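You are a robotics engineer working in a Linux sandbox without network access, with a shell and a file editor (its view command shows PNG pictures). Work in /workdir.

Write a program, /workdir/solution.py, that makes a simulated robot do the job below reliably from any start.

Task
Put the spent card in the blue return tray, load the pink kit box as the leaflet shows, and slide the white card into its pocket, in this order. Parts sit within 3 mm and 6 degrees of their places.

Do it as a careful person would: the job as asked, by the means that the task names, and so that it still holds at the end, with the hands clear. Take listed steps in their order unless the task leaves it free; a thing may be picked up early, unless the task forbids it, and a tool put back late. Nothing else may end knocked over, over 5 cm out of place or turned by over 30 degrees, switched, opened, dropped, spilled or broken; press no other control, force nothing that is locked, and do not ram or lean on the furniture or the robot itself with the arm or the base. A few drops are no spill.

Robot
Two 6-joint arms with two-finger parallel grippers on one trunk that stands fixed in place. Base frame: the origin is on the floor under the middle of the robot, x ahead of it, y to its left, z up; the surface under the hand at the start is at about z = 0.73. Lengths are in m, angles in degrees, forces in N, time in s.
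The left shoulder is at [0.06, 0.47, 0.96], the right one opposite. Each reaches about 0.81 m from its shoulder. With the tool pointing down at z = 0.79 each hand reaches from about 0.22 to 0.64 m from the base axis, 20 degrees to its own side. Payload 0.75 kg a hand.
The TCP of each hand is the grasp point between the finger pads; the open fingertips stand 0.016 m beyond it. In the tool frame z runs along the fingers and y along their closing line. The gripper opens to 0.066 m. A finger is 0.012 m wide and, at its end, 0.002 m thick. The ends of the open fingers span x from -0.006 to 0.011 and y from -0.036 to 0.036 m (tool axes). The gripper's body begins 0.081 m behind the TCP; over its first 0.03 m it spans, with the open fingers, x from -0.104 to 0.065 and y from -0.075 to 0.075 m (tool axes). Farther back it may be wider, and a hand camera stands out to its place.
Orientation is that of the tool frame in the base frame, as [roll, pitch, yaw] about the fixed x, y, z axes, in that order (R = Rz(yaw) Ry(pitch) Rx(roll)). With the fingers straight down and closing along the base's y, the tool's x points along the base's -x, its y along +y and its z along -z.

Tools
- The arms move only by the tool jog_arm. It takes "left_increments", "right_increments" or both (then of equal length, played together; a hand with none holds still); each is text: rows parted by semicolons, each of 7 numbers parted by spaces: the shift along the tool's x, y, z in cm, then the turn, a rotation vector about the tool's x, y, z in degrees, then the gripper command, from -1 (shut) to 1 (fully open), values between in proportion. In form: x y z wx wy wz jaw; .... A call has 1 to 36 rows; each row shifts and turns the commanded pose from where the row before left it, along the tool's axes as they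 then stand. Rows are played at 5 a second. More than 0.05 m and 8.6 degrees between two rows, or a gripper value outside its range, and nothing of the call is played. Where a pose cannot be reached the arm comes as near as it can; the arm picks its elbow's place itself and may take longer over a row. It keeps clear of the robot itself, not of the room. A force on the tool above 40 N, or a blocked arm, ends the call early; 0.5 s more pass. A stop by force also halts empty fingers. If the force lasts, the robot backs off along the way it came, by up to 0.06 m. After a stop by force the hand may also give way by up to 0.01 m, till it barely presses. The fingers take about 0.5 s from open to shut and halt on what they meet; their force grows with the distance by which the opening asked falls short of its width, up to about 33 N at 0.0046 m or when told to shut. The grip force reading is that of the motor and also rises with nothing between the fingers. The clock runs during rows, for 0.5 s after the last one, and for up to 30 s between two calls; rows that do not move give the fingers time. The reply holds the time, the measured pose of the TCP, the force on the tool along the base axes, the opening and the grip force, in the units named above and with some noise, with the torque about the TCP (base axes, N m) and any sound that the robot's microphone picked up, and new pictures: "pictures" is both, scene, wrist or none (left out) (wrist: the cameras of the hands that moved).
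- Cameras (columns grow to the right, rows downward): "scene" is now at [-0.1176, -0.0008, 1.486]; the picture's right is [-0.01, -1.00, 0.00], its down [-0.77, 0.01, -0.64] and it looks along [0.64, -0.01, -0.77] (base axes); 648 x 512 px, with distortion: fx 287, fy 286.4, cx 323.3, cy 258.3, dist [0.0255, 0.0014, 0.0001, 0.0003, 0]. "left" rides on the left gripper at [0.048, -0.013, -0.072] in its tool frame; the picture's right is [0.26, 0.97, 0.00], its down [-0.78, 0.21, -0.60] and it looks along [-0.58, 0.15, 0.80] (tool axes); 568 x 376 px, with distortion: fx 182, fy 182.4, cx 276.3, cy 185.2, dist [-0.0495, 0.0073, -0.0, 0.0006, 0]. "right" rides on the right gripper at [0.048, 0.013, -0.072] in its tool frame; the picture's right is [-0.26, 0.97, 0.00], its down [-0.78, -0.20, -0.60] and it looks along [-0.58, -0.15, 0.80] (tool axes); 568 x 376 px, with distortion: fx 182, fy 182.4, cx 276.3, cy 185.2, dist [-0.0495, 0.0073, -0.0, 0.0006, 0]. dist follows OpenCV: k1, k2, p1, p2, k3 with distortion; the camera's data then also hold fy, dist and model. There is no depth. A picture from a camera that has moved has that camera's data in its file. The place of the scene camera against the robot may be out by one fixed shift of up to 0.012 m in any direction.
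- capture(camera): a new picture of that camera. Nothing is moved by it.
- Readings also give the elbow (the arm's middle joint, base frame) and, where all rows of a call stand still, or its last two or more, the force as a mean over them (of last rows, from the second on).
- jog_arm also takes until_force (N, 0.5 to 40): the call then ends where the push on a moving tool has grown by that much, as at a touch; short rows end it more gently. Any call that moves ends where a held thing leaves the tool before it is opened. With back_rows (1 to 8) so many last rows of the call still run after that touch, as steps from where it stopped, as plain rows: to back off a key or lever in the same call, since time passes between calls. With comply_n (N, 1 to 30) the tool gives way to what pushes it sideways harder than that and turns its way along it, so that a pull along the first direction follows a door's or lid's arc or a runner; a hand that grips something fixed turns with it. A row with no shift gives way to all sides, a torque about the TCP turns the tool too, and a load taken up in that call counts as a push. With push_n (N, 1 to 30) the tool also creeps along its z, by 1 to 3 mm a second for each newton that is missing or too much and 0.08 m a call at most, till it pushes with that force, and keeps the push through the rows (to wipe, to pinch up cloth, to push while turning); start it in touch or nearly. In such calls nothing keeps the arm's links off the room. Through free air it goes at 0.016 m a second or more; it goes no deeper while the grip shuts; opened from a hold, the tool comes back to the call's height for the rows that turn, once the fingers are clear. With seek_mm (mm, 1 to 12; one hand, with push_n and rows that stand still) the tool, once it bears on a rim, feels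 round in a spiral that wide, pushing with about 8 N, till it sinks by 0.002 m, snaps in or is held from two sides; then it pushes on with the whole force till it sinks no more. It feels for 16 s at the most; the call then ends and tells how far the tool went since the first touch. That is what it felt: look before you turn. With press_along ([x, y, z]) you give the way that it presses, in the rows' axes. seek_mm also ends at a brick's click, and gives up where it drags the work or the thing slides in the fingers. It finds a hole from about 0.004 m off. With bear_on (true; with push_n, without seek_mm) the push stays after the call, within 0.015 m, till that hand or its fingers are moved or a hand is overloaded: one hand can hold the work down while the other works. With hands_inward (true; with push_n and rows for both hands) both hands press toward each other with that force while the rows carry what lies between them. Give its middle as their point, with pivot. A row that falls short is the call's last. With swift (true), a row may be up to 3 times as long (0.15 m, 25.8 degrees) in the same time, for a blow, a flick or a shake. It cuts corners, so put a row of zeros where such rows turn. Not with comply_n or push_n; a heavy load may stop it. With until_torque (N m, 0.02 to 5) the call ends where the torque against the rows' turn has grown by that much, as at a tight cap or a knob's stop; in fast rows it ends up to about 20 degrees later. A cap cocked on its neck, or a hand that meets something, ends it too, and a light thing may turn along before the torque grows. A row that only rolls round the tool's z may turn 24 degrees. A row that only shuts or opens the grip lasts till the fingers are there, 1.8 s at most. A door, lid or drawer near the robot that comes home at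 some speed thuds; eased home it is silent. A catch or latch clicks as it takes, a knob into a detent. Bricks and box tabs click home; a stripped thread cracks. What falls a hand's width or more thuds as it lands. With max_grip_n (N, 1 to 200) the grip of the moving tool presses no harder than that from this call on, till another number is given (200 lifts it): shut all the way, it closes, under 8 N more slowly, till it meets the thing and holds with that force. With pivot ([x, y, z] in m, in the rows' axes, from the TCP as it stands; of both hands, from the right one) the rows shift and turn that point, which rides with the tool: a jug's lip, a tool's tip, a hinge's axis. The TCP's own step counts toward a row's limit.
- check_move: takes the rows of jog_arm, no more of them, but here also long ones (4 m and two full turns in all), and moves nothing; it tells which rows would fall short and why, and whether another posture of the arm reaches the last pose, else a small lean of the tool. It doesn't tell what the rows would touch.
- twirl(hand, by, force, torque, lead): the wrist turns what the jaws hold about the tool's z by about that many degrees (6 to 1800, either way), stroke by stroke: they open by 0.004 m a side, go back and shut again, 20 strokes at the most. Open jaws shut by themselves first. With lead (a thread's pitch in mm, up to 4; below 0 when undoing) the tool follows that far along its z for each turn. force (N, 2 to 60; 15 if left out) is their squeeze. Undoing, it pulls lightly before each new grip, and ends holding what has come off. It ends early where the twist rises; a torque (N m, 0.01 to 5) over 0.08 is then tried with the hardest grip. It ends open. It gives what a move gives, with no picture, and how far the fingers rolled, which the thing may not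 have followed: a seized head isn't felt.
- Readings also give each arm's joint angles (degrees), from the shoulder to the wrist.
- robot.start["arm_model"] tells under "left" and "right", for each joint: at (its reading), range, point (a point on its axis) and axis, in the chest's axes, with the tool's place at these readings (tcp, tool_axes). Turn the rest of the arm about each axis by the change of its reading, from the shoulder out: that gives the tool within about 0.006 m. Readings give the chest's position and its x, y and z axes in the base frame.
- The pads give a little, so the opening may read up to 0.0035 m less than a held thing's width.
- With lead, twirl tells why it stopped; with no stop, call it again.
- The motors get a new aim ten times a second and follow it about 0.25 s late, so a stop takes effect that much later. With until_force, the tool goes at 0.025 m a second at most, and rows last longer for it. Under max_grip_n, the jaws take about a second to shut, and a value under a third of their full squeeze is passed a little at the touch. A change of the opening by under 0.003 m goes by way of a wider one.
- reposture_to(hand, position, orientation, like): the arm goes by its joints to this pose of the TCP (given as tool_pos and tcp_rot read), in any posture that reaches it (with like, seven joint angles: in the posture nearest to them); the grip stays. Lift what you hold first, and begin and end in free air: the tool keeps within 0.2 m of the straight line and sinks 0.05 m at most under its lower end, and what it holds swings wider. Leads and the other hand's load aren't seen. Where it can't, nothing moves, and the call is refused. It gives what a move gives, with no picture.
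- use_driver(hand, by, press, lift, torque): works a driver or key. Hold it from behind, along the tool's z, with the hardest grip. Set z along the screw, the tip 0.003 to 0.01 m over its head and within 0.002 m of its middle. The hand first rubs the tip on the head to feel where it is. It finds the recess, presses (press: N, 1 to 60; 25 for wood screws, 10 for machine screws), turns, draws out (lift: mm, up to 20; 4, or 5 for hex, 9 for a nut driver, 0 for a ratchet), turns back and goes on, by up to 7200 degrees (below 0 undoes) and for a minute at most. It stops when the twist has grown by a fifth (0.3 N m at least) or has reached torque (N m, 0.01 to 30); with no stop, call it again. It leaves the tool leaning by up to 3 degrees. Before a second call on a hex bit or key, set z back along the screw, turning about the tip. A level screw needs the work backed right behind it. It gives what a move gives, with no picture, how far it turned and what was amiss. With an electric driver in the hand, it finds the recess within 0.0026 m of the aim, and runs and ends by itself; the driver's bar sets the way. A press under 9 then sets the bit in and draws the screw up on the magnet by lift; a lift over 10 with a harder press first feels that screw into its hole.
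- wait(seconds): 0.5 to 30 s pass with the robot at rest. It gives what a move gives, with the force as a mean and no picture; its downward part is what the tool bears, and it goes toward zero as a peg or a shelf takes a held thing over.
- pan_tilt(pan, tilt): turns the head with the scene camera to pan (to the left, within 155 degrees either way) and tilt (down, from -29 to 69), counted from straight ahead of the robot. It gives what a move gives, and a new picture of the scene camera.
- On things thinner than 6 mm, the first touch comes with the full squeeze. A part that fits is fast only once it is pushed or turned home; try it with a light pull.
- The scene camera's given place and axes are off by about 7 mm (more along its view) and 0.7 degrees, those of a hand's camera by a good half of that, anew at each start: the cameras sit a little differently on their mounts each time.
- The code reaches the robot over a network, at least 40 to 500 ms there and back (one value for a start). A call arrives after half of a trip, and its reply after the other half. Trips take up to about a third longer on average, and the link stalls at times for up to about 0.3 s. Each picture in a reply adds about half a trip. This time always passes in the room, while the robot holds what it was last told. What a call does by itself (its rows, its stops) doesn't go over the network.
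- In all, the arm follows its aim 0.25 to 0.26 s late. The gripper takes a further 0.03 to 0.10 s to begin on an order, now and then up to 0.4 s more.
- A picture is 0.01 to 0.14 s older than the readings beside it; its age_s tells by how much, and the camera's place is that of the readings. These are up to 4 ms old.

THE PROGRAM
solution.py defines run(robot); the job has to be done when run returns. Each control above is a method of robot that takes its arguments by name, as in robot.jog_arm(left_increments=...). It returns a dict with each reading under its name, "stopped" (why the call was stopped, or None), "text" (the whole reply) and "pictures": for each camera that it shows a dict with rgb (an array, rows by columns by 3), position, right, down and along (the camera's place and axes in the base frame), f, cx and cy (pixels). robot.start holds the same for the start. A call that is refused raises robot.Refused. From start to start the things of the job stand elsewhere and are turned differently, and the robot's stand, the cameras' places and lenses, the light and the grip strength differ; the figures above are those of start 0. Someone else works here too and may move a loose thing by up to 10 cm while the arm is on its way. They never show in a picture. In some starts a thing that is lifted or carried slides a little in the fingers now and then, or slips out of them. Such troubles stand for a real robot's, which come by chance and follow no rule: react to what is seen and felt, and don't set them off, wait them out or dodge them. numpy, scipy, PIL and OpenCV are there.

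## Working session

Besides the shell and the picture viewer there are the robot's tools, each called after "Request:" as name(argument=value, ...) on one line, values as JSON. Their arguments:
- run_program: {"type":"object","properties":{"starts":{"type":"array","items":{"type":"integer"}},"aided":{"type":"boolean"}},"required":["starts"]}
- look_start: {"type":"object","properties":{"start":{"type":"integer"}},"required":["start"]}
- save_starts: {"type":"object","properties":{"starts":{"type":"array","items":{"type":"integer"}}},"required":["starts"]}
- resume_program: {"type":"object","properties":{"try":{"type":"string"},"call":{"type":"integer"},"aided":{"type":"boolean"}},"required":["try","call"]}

Start 0 reads:
t: 0.0
left_tool_pos: [0.3418, 0.095, 1.0235]
left_tcp_rot: [179.3, -0.4, 179.9]
left_contact_force: [0.4, 0.2, 0.0]
left_moment: [0.0, -0.02, 0.0]
left_grip_width: 0.0659
left_finger_force: 0.1
left_joint angles: [53.1, 23.0, 0.0, 65.0, 0.0, 92.8, 53.0]
left_elbow: [0.1631, 0.3325, 1.2141]
right_tool_pos: [0.3105, -0.1703, 1.0648]
right_tcp_rot: [-179.5, -0.4, -179.9]
right_contact_force: [-0.8, 0.8, 0.1]
right_moment: [-0.02, 0.06, 0.04]
right_grip_width: 0.0661
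right_finger_force: 0.0
right_joint angles: [50.1, 6.5, 0.0, 81.0, 0.0, 93.2, 49.9]
right_elbow: [0.1214, -0.3945, 1.2515]
chest position: [-0.0002, 0.0, 0.96]
chest axes: [[1.0, 0.0, 0.0], [0.0, 1.0, 0.0], [0.0, 0.0, 1.0]]
head pan, tilt: [-0.6, 50.5]
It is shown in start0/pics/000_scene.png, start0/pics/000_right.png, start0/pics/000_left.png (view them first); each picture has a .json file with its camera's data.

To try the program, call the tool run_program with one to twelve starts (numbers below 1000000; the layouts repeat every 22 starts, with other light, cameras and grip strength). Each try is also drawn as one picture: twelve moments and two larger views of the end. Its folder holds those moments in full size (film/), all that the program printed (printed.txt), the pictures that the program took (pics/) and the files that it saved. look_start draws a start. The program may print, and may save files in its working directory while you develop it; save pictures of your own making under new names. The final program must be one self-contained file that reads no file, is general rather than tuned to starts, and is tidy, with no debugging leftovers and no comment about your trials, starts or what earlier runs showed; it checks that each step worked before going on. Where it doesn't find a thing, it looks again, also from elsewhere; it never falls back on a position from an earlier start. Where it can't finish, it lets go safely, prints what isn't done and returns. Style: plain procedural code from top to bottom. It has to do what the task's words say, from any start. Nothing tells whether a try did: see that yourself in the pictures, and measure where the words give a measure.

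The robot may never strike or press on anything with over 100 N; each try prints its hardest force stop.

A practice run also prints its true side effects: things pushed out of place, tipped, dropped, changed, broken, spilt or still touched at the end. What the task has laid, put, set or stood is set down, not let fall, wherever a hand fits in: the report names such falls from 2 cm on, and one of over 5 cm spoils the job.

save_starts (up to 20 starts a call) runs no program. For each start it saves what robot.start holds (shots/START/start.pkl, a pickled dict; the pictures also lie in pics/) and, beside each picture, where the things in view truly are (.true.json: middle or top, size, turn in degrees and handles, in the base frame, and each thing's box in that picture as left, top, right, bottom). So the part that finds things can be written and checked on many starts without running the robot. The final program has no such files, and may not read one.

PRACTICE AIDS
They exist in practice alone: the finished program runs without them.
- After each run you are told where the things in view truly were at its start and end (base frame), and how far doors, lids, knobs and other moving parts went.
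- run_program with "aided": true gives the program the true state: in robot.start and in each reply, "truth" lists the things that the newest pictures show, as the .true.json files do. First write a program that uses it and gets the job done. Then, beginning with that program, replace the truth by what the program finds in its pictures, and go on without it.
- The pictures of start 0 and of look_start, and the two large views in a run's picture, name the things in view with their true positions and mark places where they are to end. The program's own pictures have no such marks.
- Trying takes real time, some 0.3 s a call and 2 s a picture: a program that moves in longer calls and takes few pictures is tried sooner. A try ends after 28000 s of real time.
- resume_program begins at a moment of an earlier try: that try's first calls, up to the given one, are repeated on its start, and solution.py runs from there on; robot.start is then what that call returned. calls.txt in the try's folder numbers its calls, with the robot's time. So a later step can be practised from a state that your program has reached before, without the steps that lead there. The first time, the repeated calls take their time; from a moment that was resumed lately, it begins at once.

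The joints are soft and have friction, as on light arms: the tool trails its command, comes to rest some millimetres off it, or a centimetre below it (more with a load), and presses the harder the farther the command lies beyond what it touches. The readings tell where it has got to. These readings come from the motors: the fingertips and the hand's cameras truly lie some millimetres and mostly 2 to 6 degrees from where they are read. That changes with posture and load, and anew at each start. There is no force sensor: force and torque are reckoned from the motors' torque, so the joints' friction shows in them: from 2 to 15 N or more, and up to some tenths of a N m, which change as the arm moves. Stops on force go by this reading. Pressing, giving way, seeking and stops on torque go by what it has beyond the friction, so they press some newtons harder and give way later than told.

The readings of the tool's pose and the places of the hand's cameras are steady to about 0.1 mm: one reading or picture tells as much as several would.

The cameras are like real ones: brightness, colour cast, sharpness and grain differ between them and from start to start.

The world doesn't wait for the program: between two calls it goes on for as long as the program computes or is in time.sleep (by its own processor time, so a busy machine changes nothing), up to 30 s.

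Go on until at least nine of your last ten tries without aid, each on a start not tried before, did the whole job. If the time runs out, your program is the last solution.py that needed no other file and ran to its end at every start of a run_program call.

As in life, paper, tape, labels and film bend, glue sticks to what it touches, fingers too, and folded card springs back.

```bash
cd /workdir; ls -laR . | head -50; cat start0/pics/*.json; nproc; free -g; python3 -c "import cv2, scipy, numpy; print(cv2.__version__, scipy.__version__, numpy.__version__)"
```

```text
.:
total 16
drwxr-xr-x  4 agent agent 4096 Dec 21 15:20 .
drwxr-xr-x 22 root  root  4096 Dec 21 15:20 ..
drwxr-xr-x  2 agent agent 4096 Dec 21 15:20 pics
drwxr-xr-x  3 agent agent 4096 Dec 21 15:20 start0

./pics:
total 8
drwxr-xr-x 2 agent agent 4096 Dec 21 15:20 .
drwxr-xr-x 4 agent agent 4096 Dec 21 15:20 ..

./start0:
total 12
drwxr-xr-x 3 agent agent 4096 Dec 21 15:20 .
drwxr-xr-x 4 agent agent 4096 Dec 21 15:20 ..
drwxr-xr-x 2 agent agent 4096 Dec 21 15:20 pics

./start0/pics:
total 1028
drwxr-xr-x 2 agent agent   4096 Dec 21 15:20 .
drwxr-xr-x 3 agent agent   4096 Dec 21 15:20 ..
-rw-r--r-- 1 agent agent    273 Jan  1  1970 000_left.json
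-rw-r--r-- 1 agent agent 305354 Jan  1  1970 000_left.png
-rw-r--r-- 1 agent agent    276 Jan  1  1970 000_right.json
-rw-r--r-- 1 agent agent 310727 Jan  1  1970 000_right.png
-rw-r--r-- 1 agent agent    273 Jan  1  1970 000_scene.json
-rw-r--r-- 1 agent agent 411881 Jan  1  1970 000_scene.png
{"position": [0.2937, 0.0808, 1.0957], "right": [-0.2545, 0.9669, 0.0138], "down": [0.7808, 0.197, 0.5929], "along": [0.5707, 0.1617, -0.8051], "f": 182.0, "cx": 276.3, "cy": 185.2, "fy": 182.4, "dist": [-0.0495, 0.0073, -0.0, 0.0006, 0], "model": "radial", "age_s": 0.045}{"position": [0.2622, -0.157, 1.1377], "right": [0.2542, 0.9671, -0.0107], "down": [0.7807, -0.1987, 0.5925], "along": [0.5708, -0.1589, -0.8055], "f": 182.0, "cx": 276.3, "cy": 185.2, "fy": 182.4, "dist": [-0.0495, 0.0073, -0.0, 0.0006, 0], "model": "radial", "age_s": 0.036}{"position": [-0.1176, -0.0008, 1.486], "right": [-0.0098, -1.0, 0.0], "down": [-0.7712, 0.0076, -0.6366], "along": [0.6366, -0.0063, -0.7712], "f": 287.0, "cx": 323.3, "cy": 258.3, "fy": 286.4, "dist": [0.0255, 0.0014, 0.0001, 0.0003, 0], "model": "radial", "age_s": 0.04}2
               total        used        free      shared  buff/cache   available
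Mem:               3           0           3           0           0           3
Swap:              0           0           0
4.12.0 1.16.1 2.3.5
```

View /workdir/start0/pics/000_scene.png

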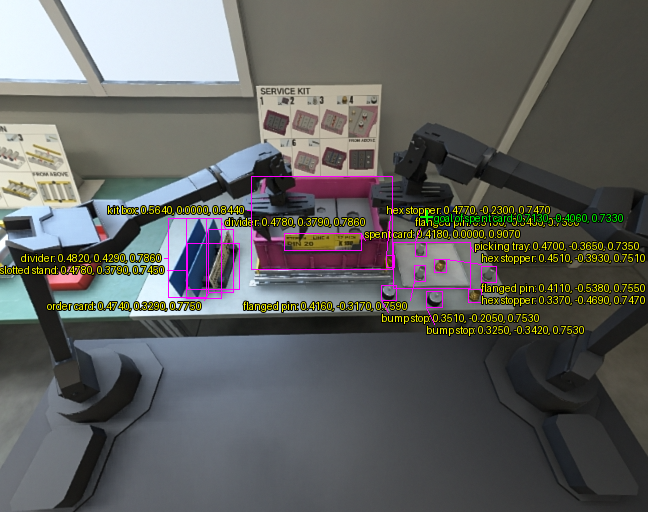

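View /workdir/start0/pics/000_right.png

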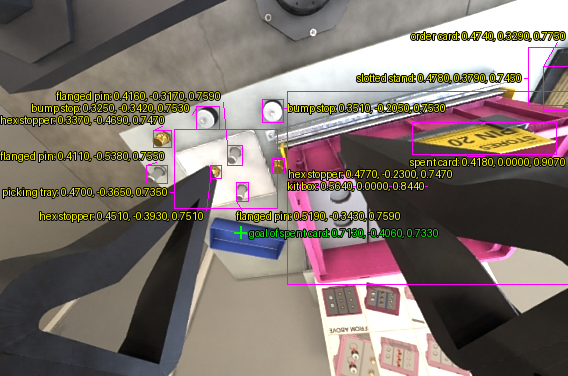

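View /workdir/start0/pics/000_left.png

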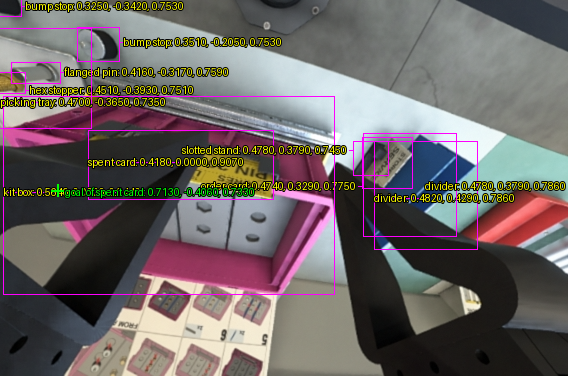

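Request:
save_starts(starts=[0,1,2,3,4,5,6,7,8,9,10,11,12,13,14,15,16,17,18,19])

```text
shots/0: start.pkl, pics/000_scene.true.json, pics/000_right.true.json, pics/000_left.true.json
shots/1: start.pkl, pics/000_scene.true.json, pics/000_right.true.json, pics/000_left.true.json
shots/2: start.pkl, pics/000_scene.true.json, pics/000_right.true.json, pics/000_left.true.json
shots/3: start.pkl, pics/000_scene.true.json, pics/000_right.true.json, pics/000_left.true.json
shots/4: start.pkl, pics/000_scene.true.json, pics/000_right.true.json, pics/000_left.true.json
shots/5: start.pkl, pics/000_scene.true.json, pics/000_right.true.json, pics/000_left.true.json
shots/6: start.pkl, pics/000_scene.true.json, pics/000_right.true.json, pics/000_left.true.json
shots/7: start.pkl, pics/000_scene.true.json, pics/000_right.true.json, pics/000_left.true.json
shots/8: start.pkl, pics/000_scene.true.json, pics/000_right.true.json, pics/000_left.true.json
shots/9: start.pkl, pics/000_scene.true.json, pics/000_right.true.json, pics/000_left.true.json
shots/10: start.pkl, pics/000_scene.true.json, pics/000_right.true.json, pics/000_left.true.json
shots/11: start.pkl, pics/000_scene.true.json, pics/000_right.true.json, pics/000_left.true.json
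shots/12: start.pkl, pics/000_scene.true.json, pics/000_right.true.json, pics/000_left.true.json
shots/13: start.pkl, pics/000_scene.true.json, pics/000_right.true.json, pics/000_left.true.json
shots/14: start.pkl, pics/000_scene.true.json, pics/000_right.true.json, pics/000_left.true.json
shots/15: start.pkl, pics/000_scene.true.json, pics/000_right.true.json, pics/000_left.true.json
shots/16: start.pkl, pics/000_scene.true.json, pics/000_right.true.json, pics/000_left.true.json
shots/17: start.pkl, pics/000_scene.true.json, pics/000_right.true.json, pics/000_left.true.json
shots/18: start.pkl, pics/000_scene.true.json, pics/000_right.true.json, pics/000_left.true.json
shots/19: start.pkl, pics/000_scene.true.json, pics/000_right.true.json, pics/000_left.true.json
```

Request:
save_starts(starts=[20,21,22,23])

```text
shots/20: start.pkl, pics/000_scene.true.json, pics/000_right.true.json, pics/000_left.true.json
shots/21: start.pkl, pics/000_scene.true.json, pics/000_right.true.json, pics/000_left.true.json
shots/22: start.pkl, pics/000_scene.true.json, pics/000_right.true.json, pics/000_left.true.json
shots/23: start.pkl, pics/000_scene.true.json, pics/000_right.true.json, pics/000_left.true.json
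```

```bash
cd /workdir; ls shots/0 shots/0/pics; cat shots/0/pics/000_scene.true.json; echo; python3 -c "
import pickle
d=pickle.load(open('shots/0/start.pkl','rb'))
for k,v in d.items():
    if k=='pictures':
        for c,p in v.items(): print(c,{a:(b if a!='rgb' else b.shape) for a,b in p.items()})
    else: print(k,v)
"
```

```text
shots/0:
pics
start.pkl

shots/0/pics:
000_left.json
000_left.png
000_left.true.json
000_right.json
000_right.png
000_right.true.json
000_scene.json
000_scene.png
000_scene.true.json
{"time_s": 0.0, "things": [{"name": "spent card", "centre": [0.418, 0.0, 0.907], "size": [0.21, 0.001, 0.074], "yaw": -90.0, "tilt": 2, "foot_top_z": [0.87, 0.944], "box": [284, 233, 361, 250]}, {"name": "blue return tray", "top": [0.713, -0.406, 0.733], "size": [0.223, 0.098], "yaw": -120.0}, {"name": "divider", "centre": [0.482, 0.429, 0.786], "size": [0.003, 0.262, 0.096], "yaw": -94.0, "tilt": 0, "foot_top_z": [0.738, 0.834], "box": [168, 218, 206, 297]}, {"name": "divider", "centre": [0.478, 0.379, 0.786], "size": [0.003, 0.262, 0.096], "yaw": -94.0, "tilt": 0, "foot_top_z": [0.738, 0.834], "box": [186, 218, 221, 298]}, {"name": "flanged pin", "centre": [0.416, -0.317, 0.759], "size": [0.03, 0.03, 0.05], "yaw": 167.0, "tilt": 0, "foot_top_z": [0.734, 0.784], "box": [414, 265, 425, 281]}, {"name": "flanged pin", "centre": [0.411, -0.538, 0.755], "size": [0.03, 0.03, 0.05], "yaw": -26.0, "tilt": 0, "foot_top_z": [0.73, 0.78], "box": [481, 266, 496, 282]}, {"name": "flanged pin", "centre": [0.519, -0.343, 0.759], "size": [0.03, 0.03, 0.05], "yaw": 34.0, "tilt": 0, "foot_top_z": [0.734, 0.784], "box": [415, 242, 426, 256]}, {"name": "hex stopper", "centre": [0.451, -0.393, 0.751], "size": [0.031, 0.027, 0.034], "yaw": -13.0, "tilt": 0, "foot_top_z": [0.734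, 0.768], "box": [434, 259, 446, 272]}, {"name": "hex stopper", "centre": [0.477, -0.23, 0.747], "size": [0.031, 0.027, 0.034], "yaw": 169.0, "tilt": 0, "foot_top_z": [0.73, 0.764], "box": [386, 255, 394, 267]}, {"name": "hex stopper", "centre": [0.337, -0.469, 0.747], "size": [0.031, 0.027, 0.034], "yaw": 5.0, "tilt": 0, "foot_top_z": [0.73, 0.764], "box": [468, 289, 481, 302]}, {"name": "bump stop", "centre": [0.351, -0.205, 0.753], "size": [0.04, 0.04, 0.046], "yaw": 24.0, "tilt": 0, "foot_top_z": [0.73, 0.776], "box": [381, 285, 396, 300]}, {"name": "bump stop", "centre": [0.325, -0.342, 0.753], "size": [0.04, 0.04, 0.046], "yaw": 66.0, "tilt": 0, "foot_top_z": [0.73, 0.776], "box": [426, 291, 442, 307]}, {"name": "order card", "centre": [0.474, 0.329, 0.775], "size": [0.21, 0.001, 0.074], "yaw": -4.0, "tilt": 1, "foot_top_z": [0.738, 0.812], "box": [208, 229, 233, 292]}, {"name": "kit box", "centre": [0.564, 0.0, 0.844], "size": [0.396, 0.308, 0.148], "yaw": -90.0, "tilt": 0, "foot_top_z": [0.77, 0.917], "box": [251, 176, 392, 269]}, {"name": "picking tray", "centre": [0.47, -0.365, 0.735], "size": [0.215, 0.185, 0.01], "yaw": -90.0, "tilt": 0, "foot_top_z": [0.73, 0.74], "box": [393, 242, 470, 288]}, {"name": "slotted stand", "centre": [0.478, 0.379, 0.745], "size": [0.15, 0.17, 0.03], "yaw": -94.0, "tilt": 0, "foot_top_z": [0.73, 0.76], "box": [187, 243, 239, 289]}]}
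stopped None
text t: 0.0
left_tool_pos: [0.3418, 0.095, 1.0235]
left_tcp_rot: [179.3, -0.4, 179.9]
left_contact_force: [0.4, 0.2, 0.0]
left_moment: [0.0, -0.02, 0.0]
left_grip_width: 0.0659
left_finger_force: 0.1
left_joint angles: [53.1, 23.0, 0.0, 65.0, 0.0, 92.8, 53.0]
left_elbow: [0.1631, 0.3325, 1.2141]
right_tool_pos: [0.3105, -0.1703, 1.0648]
right_tcp_rot: [-179.5, -0.4, -179.9]
right_contact_force: [-0.8, 0.8, 0.1]
right_moment: [-0.02, 0.06, 0.04]
right_grip_width: 0.0661
right_finger_force: 0.0
right_joint angles: [50.1, 6.5, 0.0, 81.0, 0.0, 93.2, 49.9]
right_elbow: [0.1214, -0.3945, 1.2515]
chest position: [-0.0002, 0.0, 0.96]
chest axes: [[1.0, 0.0, 0.0], [0.0, 1.0, 0.0], [0.0, 0.0, 1.0]]
head pan, tilt: [-0.6, 50.5]
t 0.0
left_tool_pos [0.3418, 0.095, 1.0235]
left_tcp_rot [179.3, -0.4, 179.9]
left_contact_force [0.4, 0.2, 0.0]
left_moment [0.0, -0.02, 0.0]
left_grip_width 0.0659
left_finger_force 0.1
left_joint angles [53.1, 23.0, 0.0, 65.0, 0.0, 92.8, 53.0]
left_elbow [0.1631, 0.3325, 1.2141]
right_tool_pos [0.3105, -0.1703, 1.0648]
right_tcp_rot [-179.5, -0.4, -179.9]
right_contact_force [-0.8, 0.8, 0.1]
right_moment [-0.02, 0.06, 0.04]
right_grip_width 0.0661
right_finger_force 0.0
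right_joint angles [50.1, 6.5, 0.0, 81.0, 0.0, 93.2, 49.9]
right_elbow [0.1214, -0.3945, 1.2515]
chest position [-0.0002, 0.0, 0.96]
chest axes [[1.0, 0.0, 0.0], [0.0, 1.0, 0.0], [0.0, 0.0, 1.0]]
head pan, tilt [-0.6, 50.5]
scene {'position': array([-1.176e-01, -8.000e-04,  1.486e+00]), 'right': array([-0.0098, -1.    ,  0.    ]), 'down': array([-0.7712,  0.0076, -0.6366]), 'along': array([ 0.6366, -0.0063, -0.7712]), 'f': 287.0, 'cx': 323.3, 'cy': 258.3, 'fy': 286.4, 'dist': array([0.0255, 0.0014, 0.0001, 0.0003, 0.    ]), 'model': 'radial', 'age_s': 0.04, 'rgb': (512, 648, 3)}
right {'position': array([ 0.2622, -0.157 ,  1.1377]), 'right': array([ 0.2542,  0.9671, -0.0107]), 'down': array([ 0.7807, -0.1987,  0.5925]), 'along': array([ 0.5708, -0.1589, -0.8055]), 'f': 182.0, 'cx': 276.3, 'cy': 185.2, 'fy': 182.4, 'dist': array([-0.0495,  0.0073, -0.    ,  0.0006,  0.    ]), 'model': 'radial', 'age_s': 0.036, 'rgb': (376, 568, 3)}
left {'position': array([0.2937, 0.0808, 1.0957]), 'right': array([-0.2545,  0.9669,  0.0138]), 'down': array([0.7808, 0.197 , 0.5929]), 'along': array([ 0.5707,  0.1617, -0.8051]), 'f': 182.0, 'cx': 276.3, 'cy': 185.2, 'fy': 182.4, 'dist': array([-0.0495,  0.0073, -0.    ,  0.0006,  0.    ]), 'model': 'radial', 'age_s': 0.045, 'rgb': (376, 568, 3)}
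arm_model {'left': {'at': [53.11, 23.01, 0.0, 65.03, -0.02, 92.76, 52.99], 'range': [[-175.0, 175.0], [-104.0, 70.0], [0.0, 0.0], [2.0, 178.0], [-175.0, 175.0], [-105.0, 126.0], [-175.0, 175.0]], 'point': [[0.06, 0.47, -0.048], [0.06, 0.47, 0.0], [0.06, 0.47, 0.0], [0.1633, 0.3324, 0.2528], [0.2833, 0.1725, 0.2597], [0.3433, 0.0926, 0.2631], [0.3424, 0.0938, 0.1584]], 'axis': [[0.0, 0.0, -1.0], [0.7998, 0.6003, 0.0], [0.0, 0.0, 0.0], [0.7998, 0.6003, 0.0], [-0.6, 0.7993, -0.0342], [0.7997, 0.6003, 0.0003], [0.0082, -0.0114, 0.9999]], 'slides': [False, False, False, False, False, False, False], 'tcp': [0.3417, 0.0949, 0.0634], 'tool_axes': [[-1.0, 0.0013, 0.0074], [0.0014, 0.9999, 0.0114], [-0.0074, 0.0114, -0.9999]]}, 'right': {'at': [50.09, 6.53, 0.0, 80.95, 0.01, 93.23, 49.94], 'range': [[-175.0, 175.0], [-104.0, 70.0], [0.0, 0.0], [2.0, 178.0], [-175.0, 175.0], [-105.0, 126.0], [-175.0, 175.0]], 'point': [[0.06, -0.47, -0.0481], [0.06, -0.47, 0.0], [0.06, -0.47, 0.0], [0.1199, -0.3984, 0.2913], [0.248, -0.2452, 0.3001], [0.3121, -0.1685, 0.3044], [0.3113, -0.1695, 0.1997]], 'axis': [[0.0, 0.0, 1.0], [-0.7671, 0.6415, 0.0], [0.0, 0.0, 0.0], [-0.7671, 0.6415, 0.0], [0.6409, 0.7663, 0.0439], [-0.7671, 0.6415, 0.0002], [-0.0082, -0.0094, -0.9999]], 'slides': [False, False, False, False, False, False, False], 'tcp': [0.3106, -0.1704, 0.1047], 'tool_axes': [[-1.0, -0.0019, 0.0074], [-0.002, 1.0, -0.0094], [-0.0074, -0.0094, -0.9999]]}}
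```

```bash
cd /workdir; mkdir -p tmp; cat > montage.py <<'E'
import cv2,sys,numpy as np
def mont(ims,cols,out,scale=1):
    ims=[cv2.resize(i,None,fx=scale,fy=scale,interpolation=cv2.INTER_CUBIC if scale>1 else cv2.INTER_AREA) for i in ims]
    h=max(i.shape[0] for i in ims);w=max(i.shape[1] for i in ims)
    rows=(len(ims)+cols-1)//cols
    M=np.zeros((rows*h,cols*w,3),np.uint8)
    for k,i in enumerate(ims):
        M[k//cols*h:k//cols*h+i.shape[0],k%cols*w:k%cols*w+i.shape[1]]=i
    cv2.imwrite(out,M)
E
python3 -c "
from montage import *
im=cv2.imread('shots/0/pics/000_scene.png')
mont([im[70:340,140:540]],1,'tmp/a.png',4)
"
```

```text
(no output)
```

View /workdir/tmp/a.png

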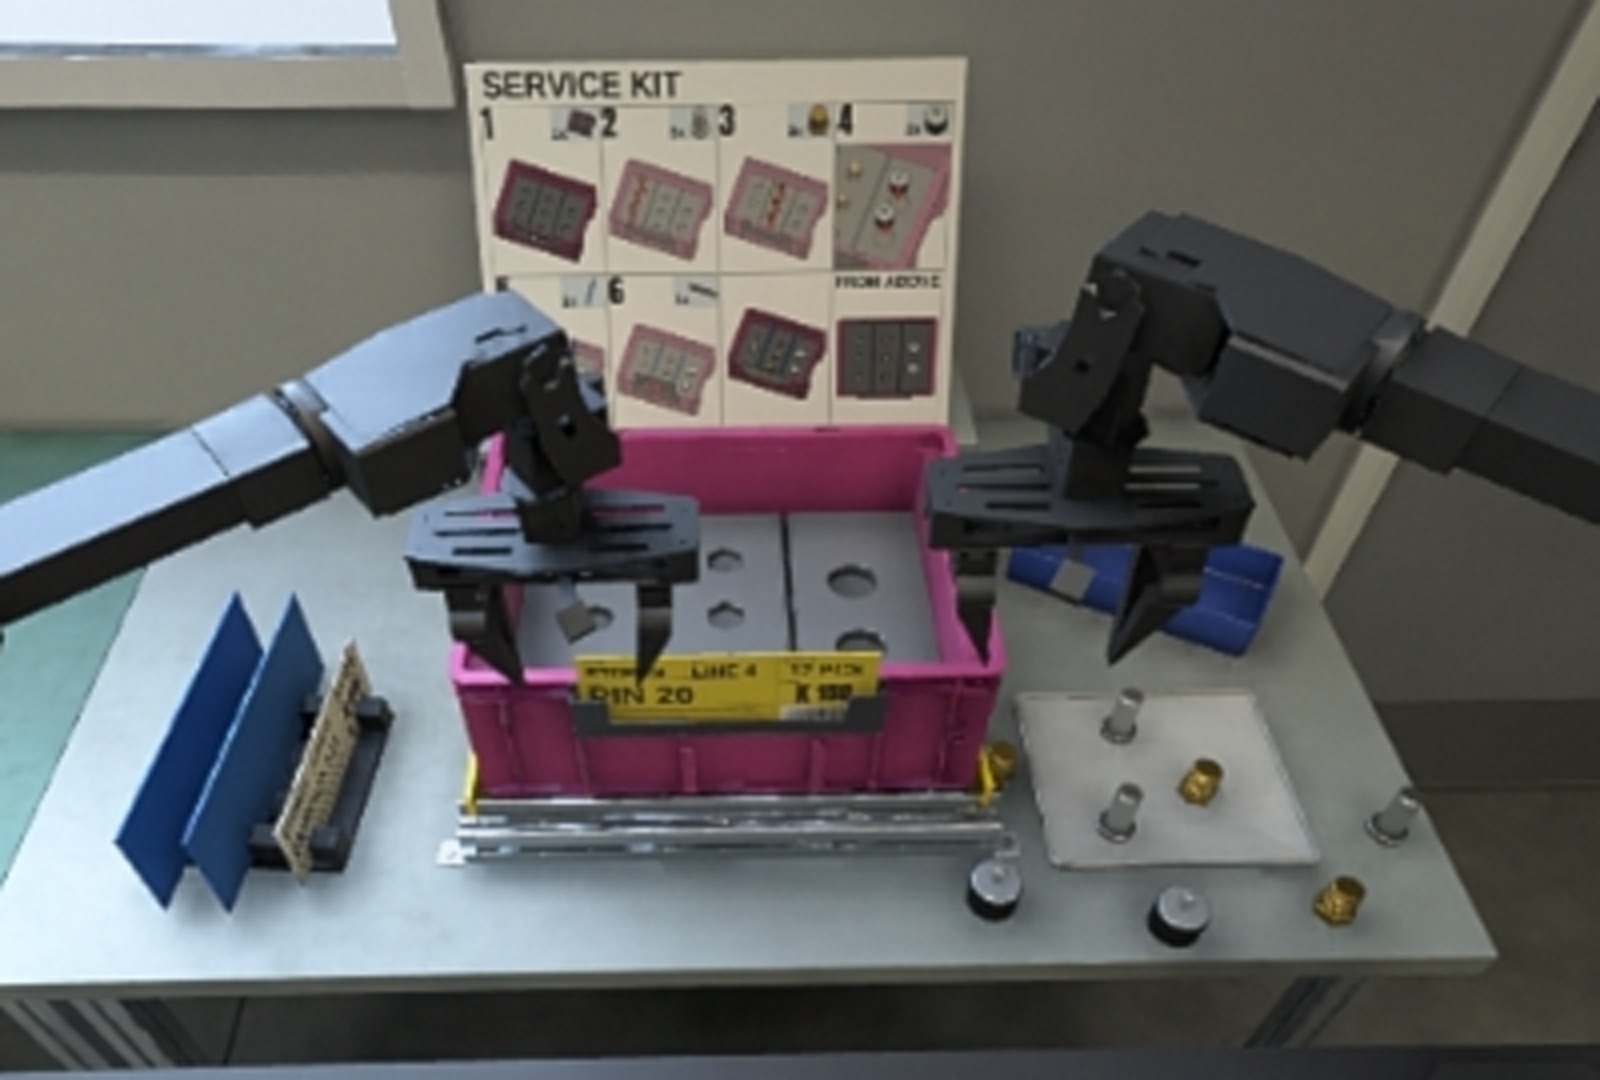

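```bash
cd /workdir; python3 -c "
from montage import *
for j in range(2):
    ims=[]
    for s in range(j*12,j*12+12):
        im=cv2.imread(f'shots/{s}/pics/000_scene.png')[60:350,110:560].copy()
        cv2.putText(im,str(s),(5,20),0,0.7,(0,0,255),2)
        ims.append(im)
    mont(ims,3,f'tmp/m{j}.png',1.45)
"
python3 - <<'E'
import json
for s in range(24):
    d={}
    t=json.load(open(f'/workdir/shots/{s}/pics/000_scene.true.json'))['things']
    print('---',s,len(t))
    for x in t:
        print('  ',x['name'],x.get('centre',x.get('top')),x['size'],x['yaw'],x.get('tilt'), {k:v for k,v in x.items() if k not in('name','centre','top','size','yaw','tilt','box','foot_top_z')}) if s<6 else None
E
```

```text
--- 0 16
   spent card [0.418, 0.0, 0.907] [0.21, 0.001, 0.074] -90.0 2 {}
   blue return tray [0.713, -0.406, 0.733] [0.223, 0.098] -120.0 None {}
   divider [0.482, 0.429, 0.786] [0.003, 0.262, 0.096] -94.0 0 {}
   divider [0.478, 0.379, 0.786] [0.003, 0.262, 0.096] -94.0 0 {}
   flanged pin [0.416, -0.317, 0.759] [0.03, 0.03, 0.05] 167.0 0 {}
   flanged pin [0.411, -0.538, 0.755] [0.03, 0.03, 0.05] -26.0 0 {}
   flanged pin [0.519, -0.343, 0.759] [0.03, 0.03, 0.05] 34.0 0 {}
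   hex stopper [0.451, -0.393, 0.751] [0.031, 0.027, 0.034] -13.0 0 {}
   hex stopper [0.477, -0.23, 0.747] [0.031, 0.027, 0.034] 169.0 0 {}
   hex stopper [0.337, -0.469, 0.747] [0.031, 0.027, 0.034] 5.0 0 {}
   bump stop [0.351, -0.205, 0.753] [0.04, 0.04, 0.046] 24.0 0 {}
   bump stop [0.325, -0.342, 0.753] [0.04, 0.04, 0.046] 66.0 0 {}
   order card [0.474, 0.329, 0.775] [0.21, 0.001, 0.074] -4.0 1 {}
   kit box [0.564, 0.0, 0.844] [0.396, 0.308, 0.148] -90.0 0 {}
   picking tray [0.47, -0.365, 0.735] [0.215, 0.185, 0.01] -90.0 0 {}
   slotted stand [0.478, 0.379, 0.745] [0.15, 0.17, 0.03] -94.0 0 {}
--- 1 16
   spent card [0.368, 0.05, 0.907] [0.21, 0.001, 0.074] -90.0 2 {}
   blue return tray [0.657, -0.355, 0.733] [0.223, 0.098] -68.0 None {}
   divider [0.588, 0.488, 0.786] [0.003, 0.262, 0.096] -105.0 0 {}
   divider [0.575, 0.44, 0.786] [0.003, 0.262, 0.096] -105.0 0 {}
   flanged pin [0.428, -0.252, 0.759] [0.03, 0.03, 0.05] -105.0 0 {}
   flanged pin [0.501, -0.46, 0.755] [0.03, 0.03, 0.05] -17.0 0 {}
   flanged pin [0.265, -0.214, 0.755] [0.03, 0.03, 0.05] -135.0 0 {}
   hex stopper [0.294, -0.277, 0.747] [0.031, 0.027, 0.034] 42.0 0 {}
   hex stopper [0.407, -0.482, 0.747] [0.031, 0.027, 0.034] 119.0 0 {}
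   hex stopper [0.361, -0.265, 0.751] [0.031, 0.027, 0.034] 126.0 0 {}
   bump stop [0.302, -0.118, 0.753] [0.04, 0.04, 0.046] -41.0 0 {}
   bump stop [0.29, -0.41, 0.753] [0.04, 0.04, 0.046] -39.0 0 {}
   order card [0.562, 0.391, 0.775] [0.21, 0.001, 0.074] -15.0 1 {}
   picking tray [0.42, -0.315, 0.735] [0.215, 0.185, 0.01] -90.0 0 {}
   kit box [0.514, 0.05, 0.844] [0.396, 0.308, 0.148] -90.0 0 {}
   return tray [0.657, -0.355, 0.752] [0.235, 0.11, 0.045] -68.0 0 {}
--- 2 15
   spent card [0.418, -0.05, 0.907] [0.21, 0.001, 0.074] -90.0 2 {}
   blue return tray [0.717, -0.439, 0.733] [0.223, 0.098] -94.0 None {}
   divider [0.578, 0.378, 0.786] [0.003, 0.262, 0.096] -88.0 0 {}
   divider [0.579, 0.328, 0.786] [0.003, 0.262, 0.096] -88.0 0 {}
   flanged pin [0.414, -0.354, 0.759] [0.03, 0.03, 0.05] 142.0 0 {}
   flanged pin [0.371, -0.575, 0.755] [0.03, 0.03, 0.05] 108.0 0 {}
   flanged pin [0.51, -0.562, 0.755] [0.03, 0.03, 0.05] -133.0 0 {}
   hex stopper [0.321, -0.473, 0.747] [0.031, 0.027, 0.034] -3.0 0 {}
   hex stopper [0.343, -0.254, 0.747] [0.031, 0.027, 0.034] 119.0 0 {}
   hex stopper [0.492, -0.377, 0.751] [0.031, 0.027, 0.034] -160.0 0 {}
   bump stop [0.425, -0.485, 0.757] [0.04, 0.04, 0.046] 2.0 0 {}
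   bump stop [0.325, -0.388, 0.753] [0.04, 0.04, 0.046] 171.0 0 {}
   order card [0.581, 0.278, 0.775] [0.21, 0.001, 0.074] 2.0 1 {}
   scrap tray [0.515, 0.775, 0.752] [0.16, 0.25, 0.045] -90.0 0 {}
   picking tray [0.47, -0.415, 0.735] [0.215, 0.185, 0.01] -90.0 0 {}
--- 3 15
   spent card [0.368, 0.05, 0.907] [0.21, 0.001, 0.074] -90.0 2 {}
   blue return tray [0.701, -0.317, 0.733] [0.223, 0.098] -85.0 None {}
   divider [0.603, 0.435, 0.786] [0.003, 0.262, 0.096] -93.0 0 {}
   divider [0.6, 0.385, 0.786] [0.003, 0.262, 0.096] -93.0 0 {}
   flanged pin [0.292, -0.307, 0.755] [0.03, 0.03, 0.05] -67.0 0 {}
   flanged pin [0.285, -0.245, 0.755] [0.03, 0.03, 0.05] 140.0 0 {}
   flanged pin [0.5, -0.3, 0.759] [0.03, 0.03, 0.05] -148.0 0 {}
   hex stopper [0.299, -0.079, 0.747] [0.031, 0.027, 0.034] 50.0 0 {}
   hex stopper [0.376, -0.32, 0.751] [0.031, 0.027, 0.034] 85.0 0 {}
   hex stopper [0.286, -0.411, 0.747] [0.031, 0.027, 0.034] -116.0 0 {}
   bump stop [0.293, -0.17, 0.753] [0.04, 0.04, 0.046] -131.0 0 {}
   bump stop [0.407, -0.399, 0.757] [0.04, 0.04, 0.046] -39.0 0 {}
   order card [0.598, 0.335, 0.775] [0.21, 0.001, 0.074] -3.0 1 {}
   kit box [0.514, 0.05, 0.844] [0.396, 0.308, 0.148] -90.0 0 {}
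   picking tray [0.425, -0.328, 0.735] [0.215, 0.185, 0.01] -93.0 0 {}
--- 4 16
   spent card [0.418, 0.0, 0.907] [0.21, 0.001, 0.074] -90.0 2 {}
   blue return tray [0.648, -0.389, 0.733] [0.223, 0.098] -85.0 None {}
   divider [0.588, 0.435, 0.786] [0.003, 0.262, 0.096] -100.0 0 {}
   divider [0.58, 0.385, 0.786] [0.003, 0.262, 0.096] -100.0 0 {}
   flanged pin [0.334, -0.367, 0.755] [0.03, 0.03, 0.05] -111.0 0 {}
   flanged pin [0.457, -0.239, 0.755] [0.03, 0.03, 0.05] -47.0 0 {}
   flanged pin [0.513, -0.431, 0.759] [0.03, 0.03, 0.05] 31.0 0 {}
   hex stopper [0.336, -0.106, 0.747] [0.031, 0.027, 0.034] -149.0 0 {}
   hex stopper [0.336, -0.175, 0.747] [0.031, 0.027, 0.034] 85.0 0 {}
   hex stopper [0.373, -0.243, 0.747] [0.031, 0.027, 0.034] -23.0 0 {}
   bump stop [0.528, -0.365, 0.757] [0.04, 0.04, 0.046] -79.0 0 {}
   bump stop [0.494, -0.52, 0.753] [0.04, 0.04, 0.046] -121.0 0 {}
   order card [0.571, 0.335, 0.775] [0.21, 0.001, 0.074] -10.0 1 {}
   kit box [0.564, 0.0, 0.844] [0.396, 0.308, 0.148] -90.0 0 {}
   picking tray [0.47, -0.365, 0.735] [0.215, 0.185, 0.01] -90.0 0 {}
   return tray [0.648, -0.389, 0.752] [0.235, 0.11, 0.045] -85.0 0 {}
--- 5 16
   spent card [0.418, 0.05, 0.907] [0.21, 0.001, 0.074] -90.0 2 {}
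   blue return tray [0.678, -0.361, 0.733] [0.223, 0.098] -88.0 None {}
   divider [0.44, 0.464, 0.786] [0.003, 0.262, 0.096] -62.0 0 {}
   divider [0.463, 0.42, 0.786] [0.003, 0.262, 0.096] -62.0 0 {}
   flanged pin [0.342, -0.138, 0.755] [0.03, 0.03, 0.05] -173.0 0 {}
   flanged pin [0.351, -0.353, 0.755] [0.03, 0.03, 0.05] -168.0 0 {}
   flanged pin [0.34, -0.218, 0.755] [0.03, 0.03, 0.05] -136.0 0 {}
   hex stopper [0.34, 0.104, 0.747] [0.031, 0.027, 0.034] -6.0 0 {}
   hex stopper [0.419, -0.257, 0.751] [0.031, 0.027, 0.034] 110.0 0 {}
   hex stopper [0.622, -0.201, 0.747] [0.031, 0.027, 0.034] 85.0 0 {}
   bump stop [0.54, -0.281, 0.757] [0.04, 0.04, 0.046] -73.0 0 {}
   bump stop [0.515, -0.479, 0.753] [0.04, 0.04, 0.046] 15.0 0 {}
   order card [0.487, 0.375, 0.775] [0.21, 0.001, 0.074] 28.0 1 {}
   kit box [0.564, 0.05, 0.844] [0.396, 0.308, 0.148] -90.0 0 {}
   slotted stand [0.463, 0.42, 0.745] [0.15, 0.17, 0.03] -62.0 0 {}
   picking tray [0.47, -0.315, 0.735] [0.215, 0.185, 0.01] -90.0 0 {}
--- 6 16
--- 7 16
--- 8 14
--- 9 16
--- 10 15
--- 11 16
--- 12 15
--- 13 14
--- 14 14
--- 15 14
--- 16 15
--- 17 15
--- 18 16
--- 19 14
--- 20 15
--- 21 15
--- 22 15
--- 23 15
```

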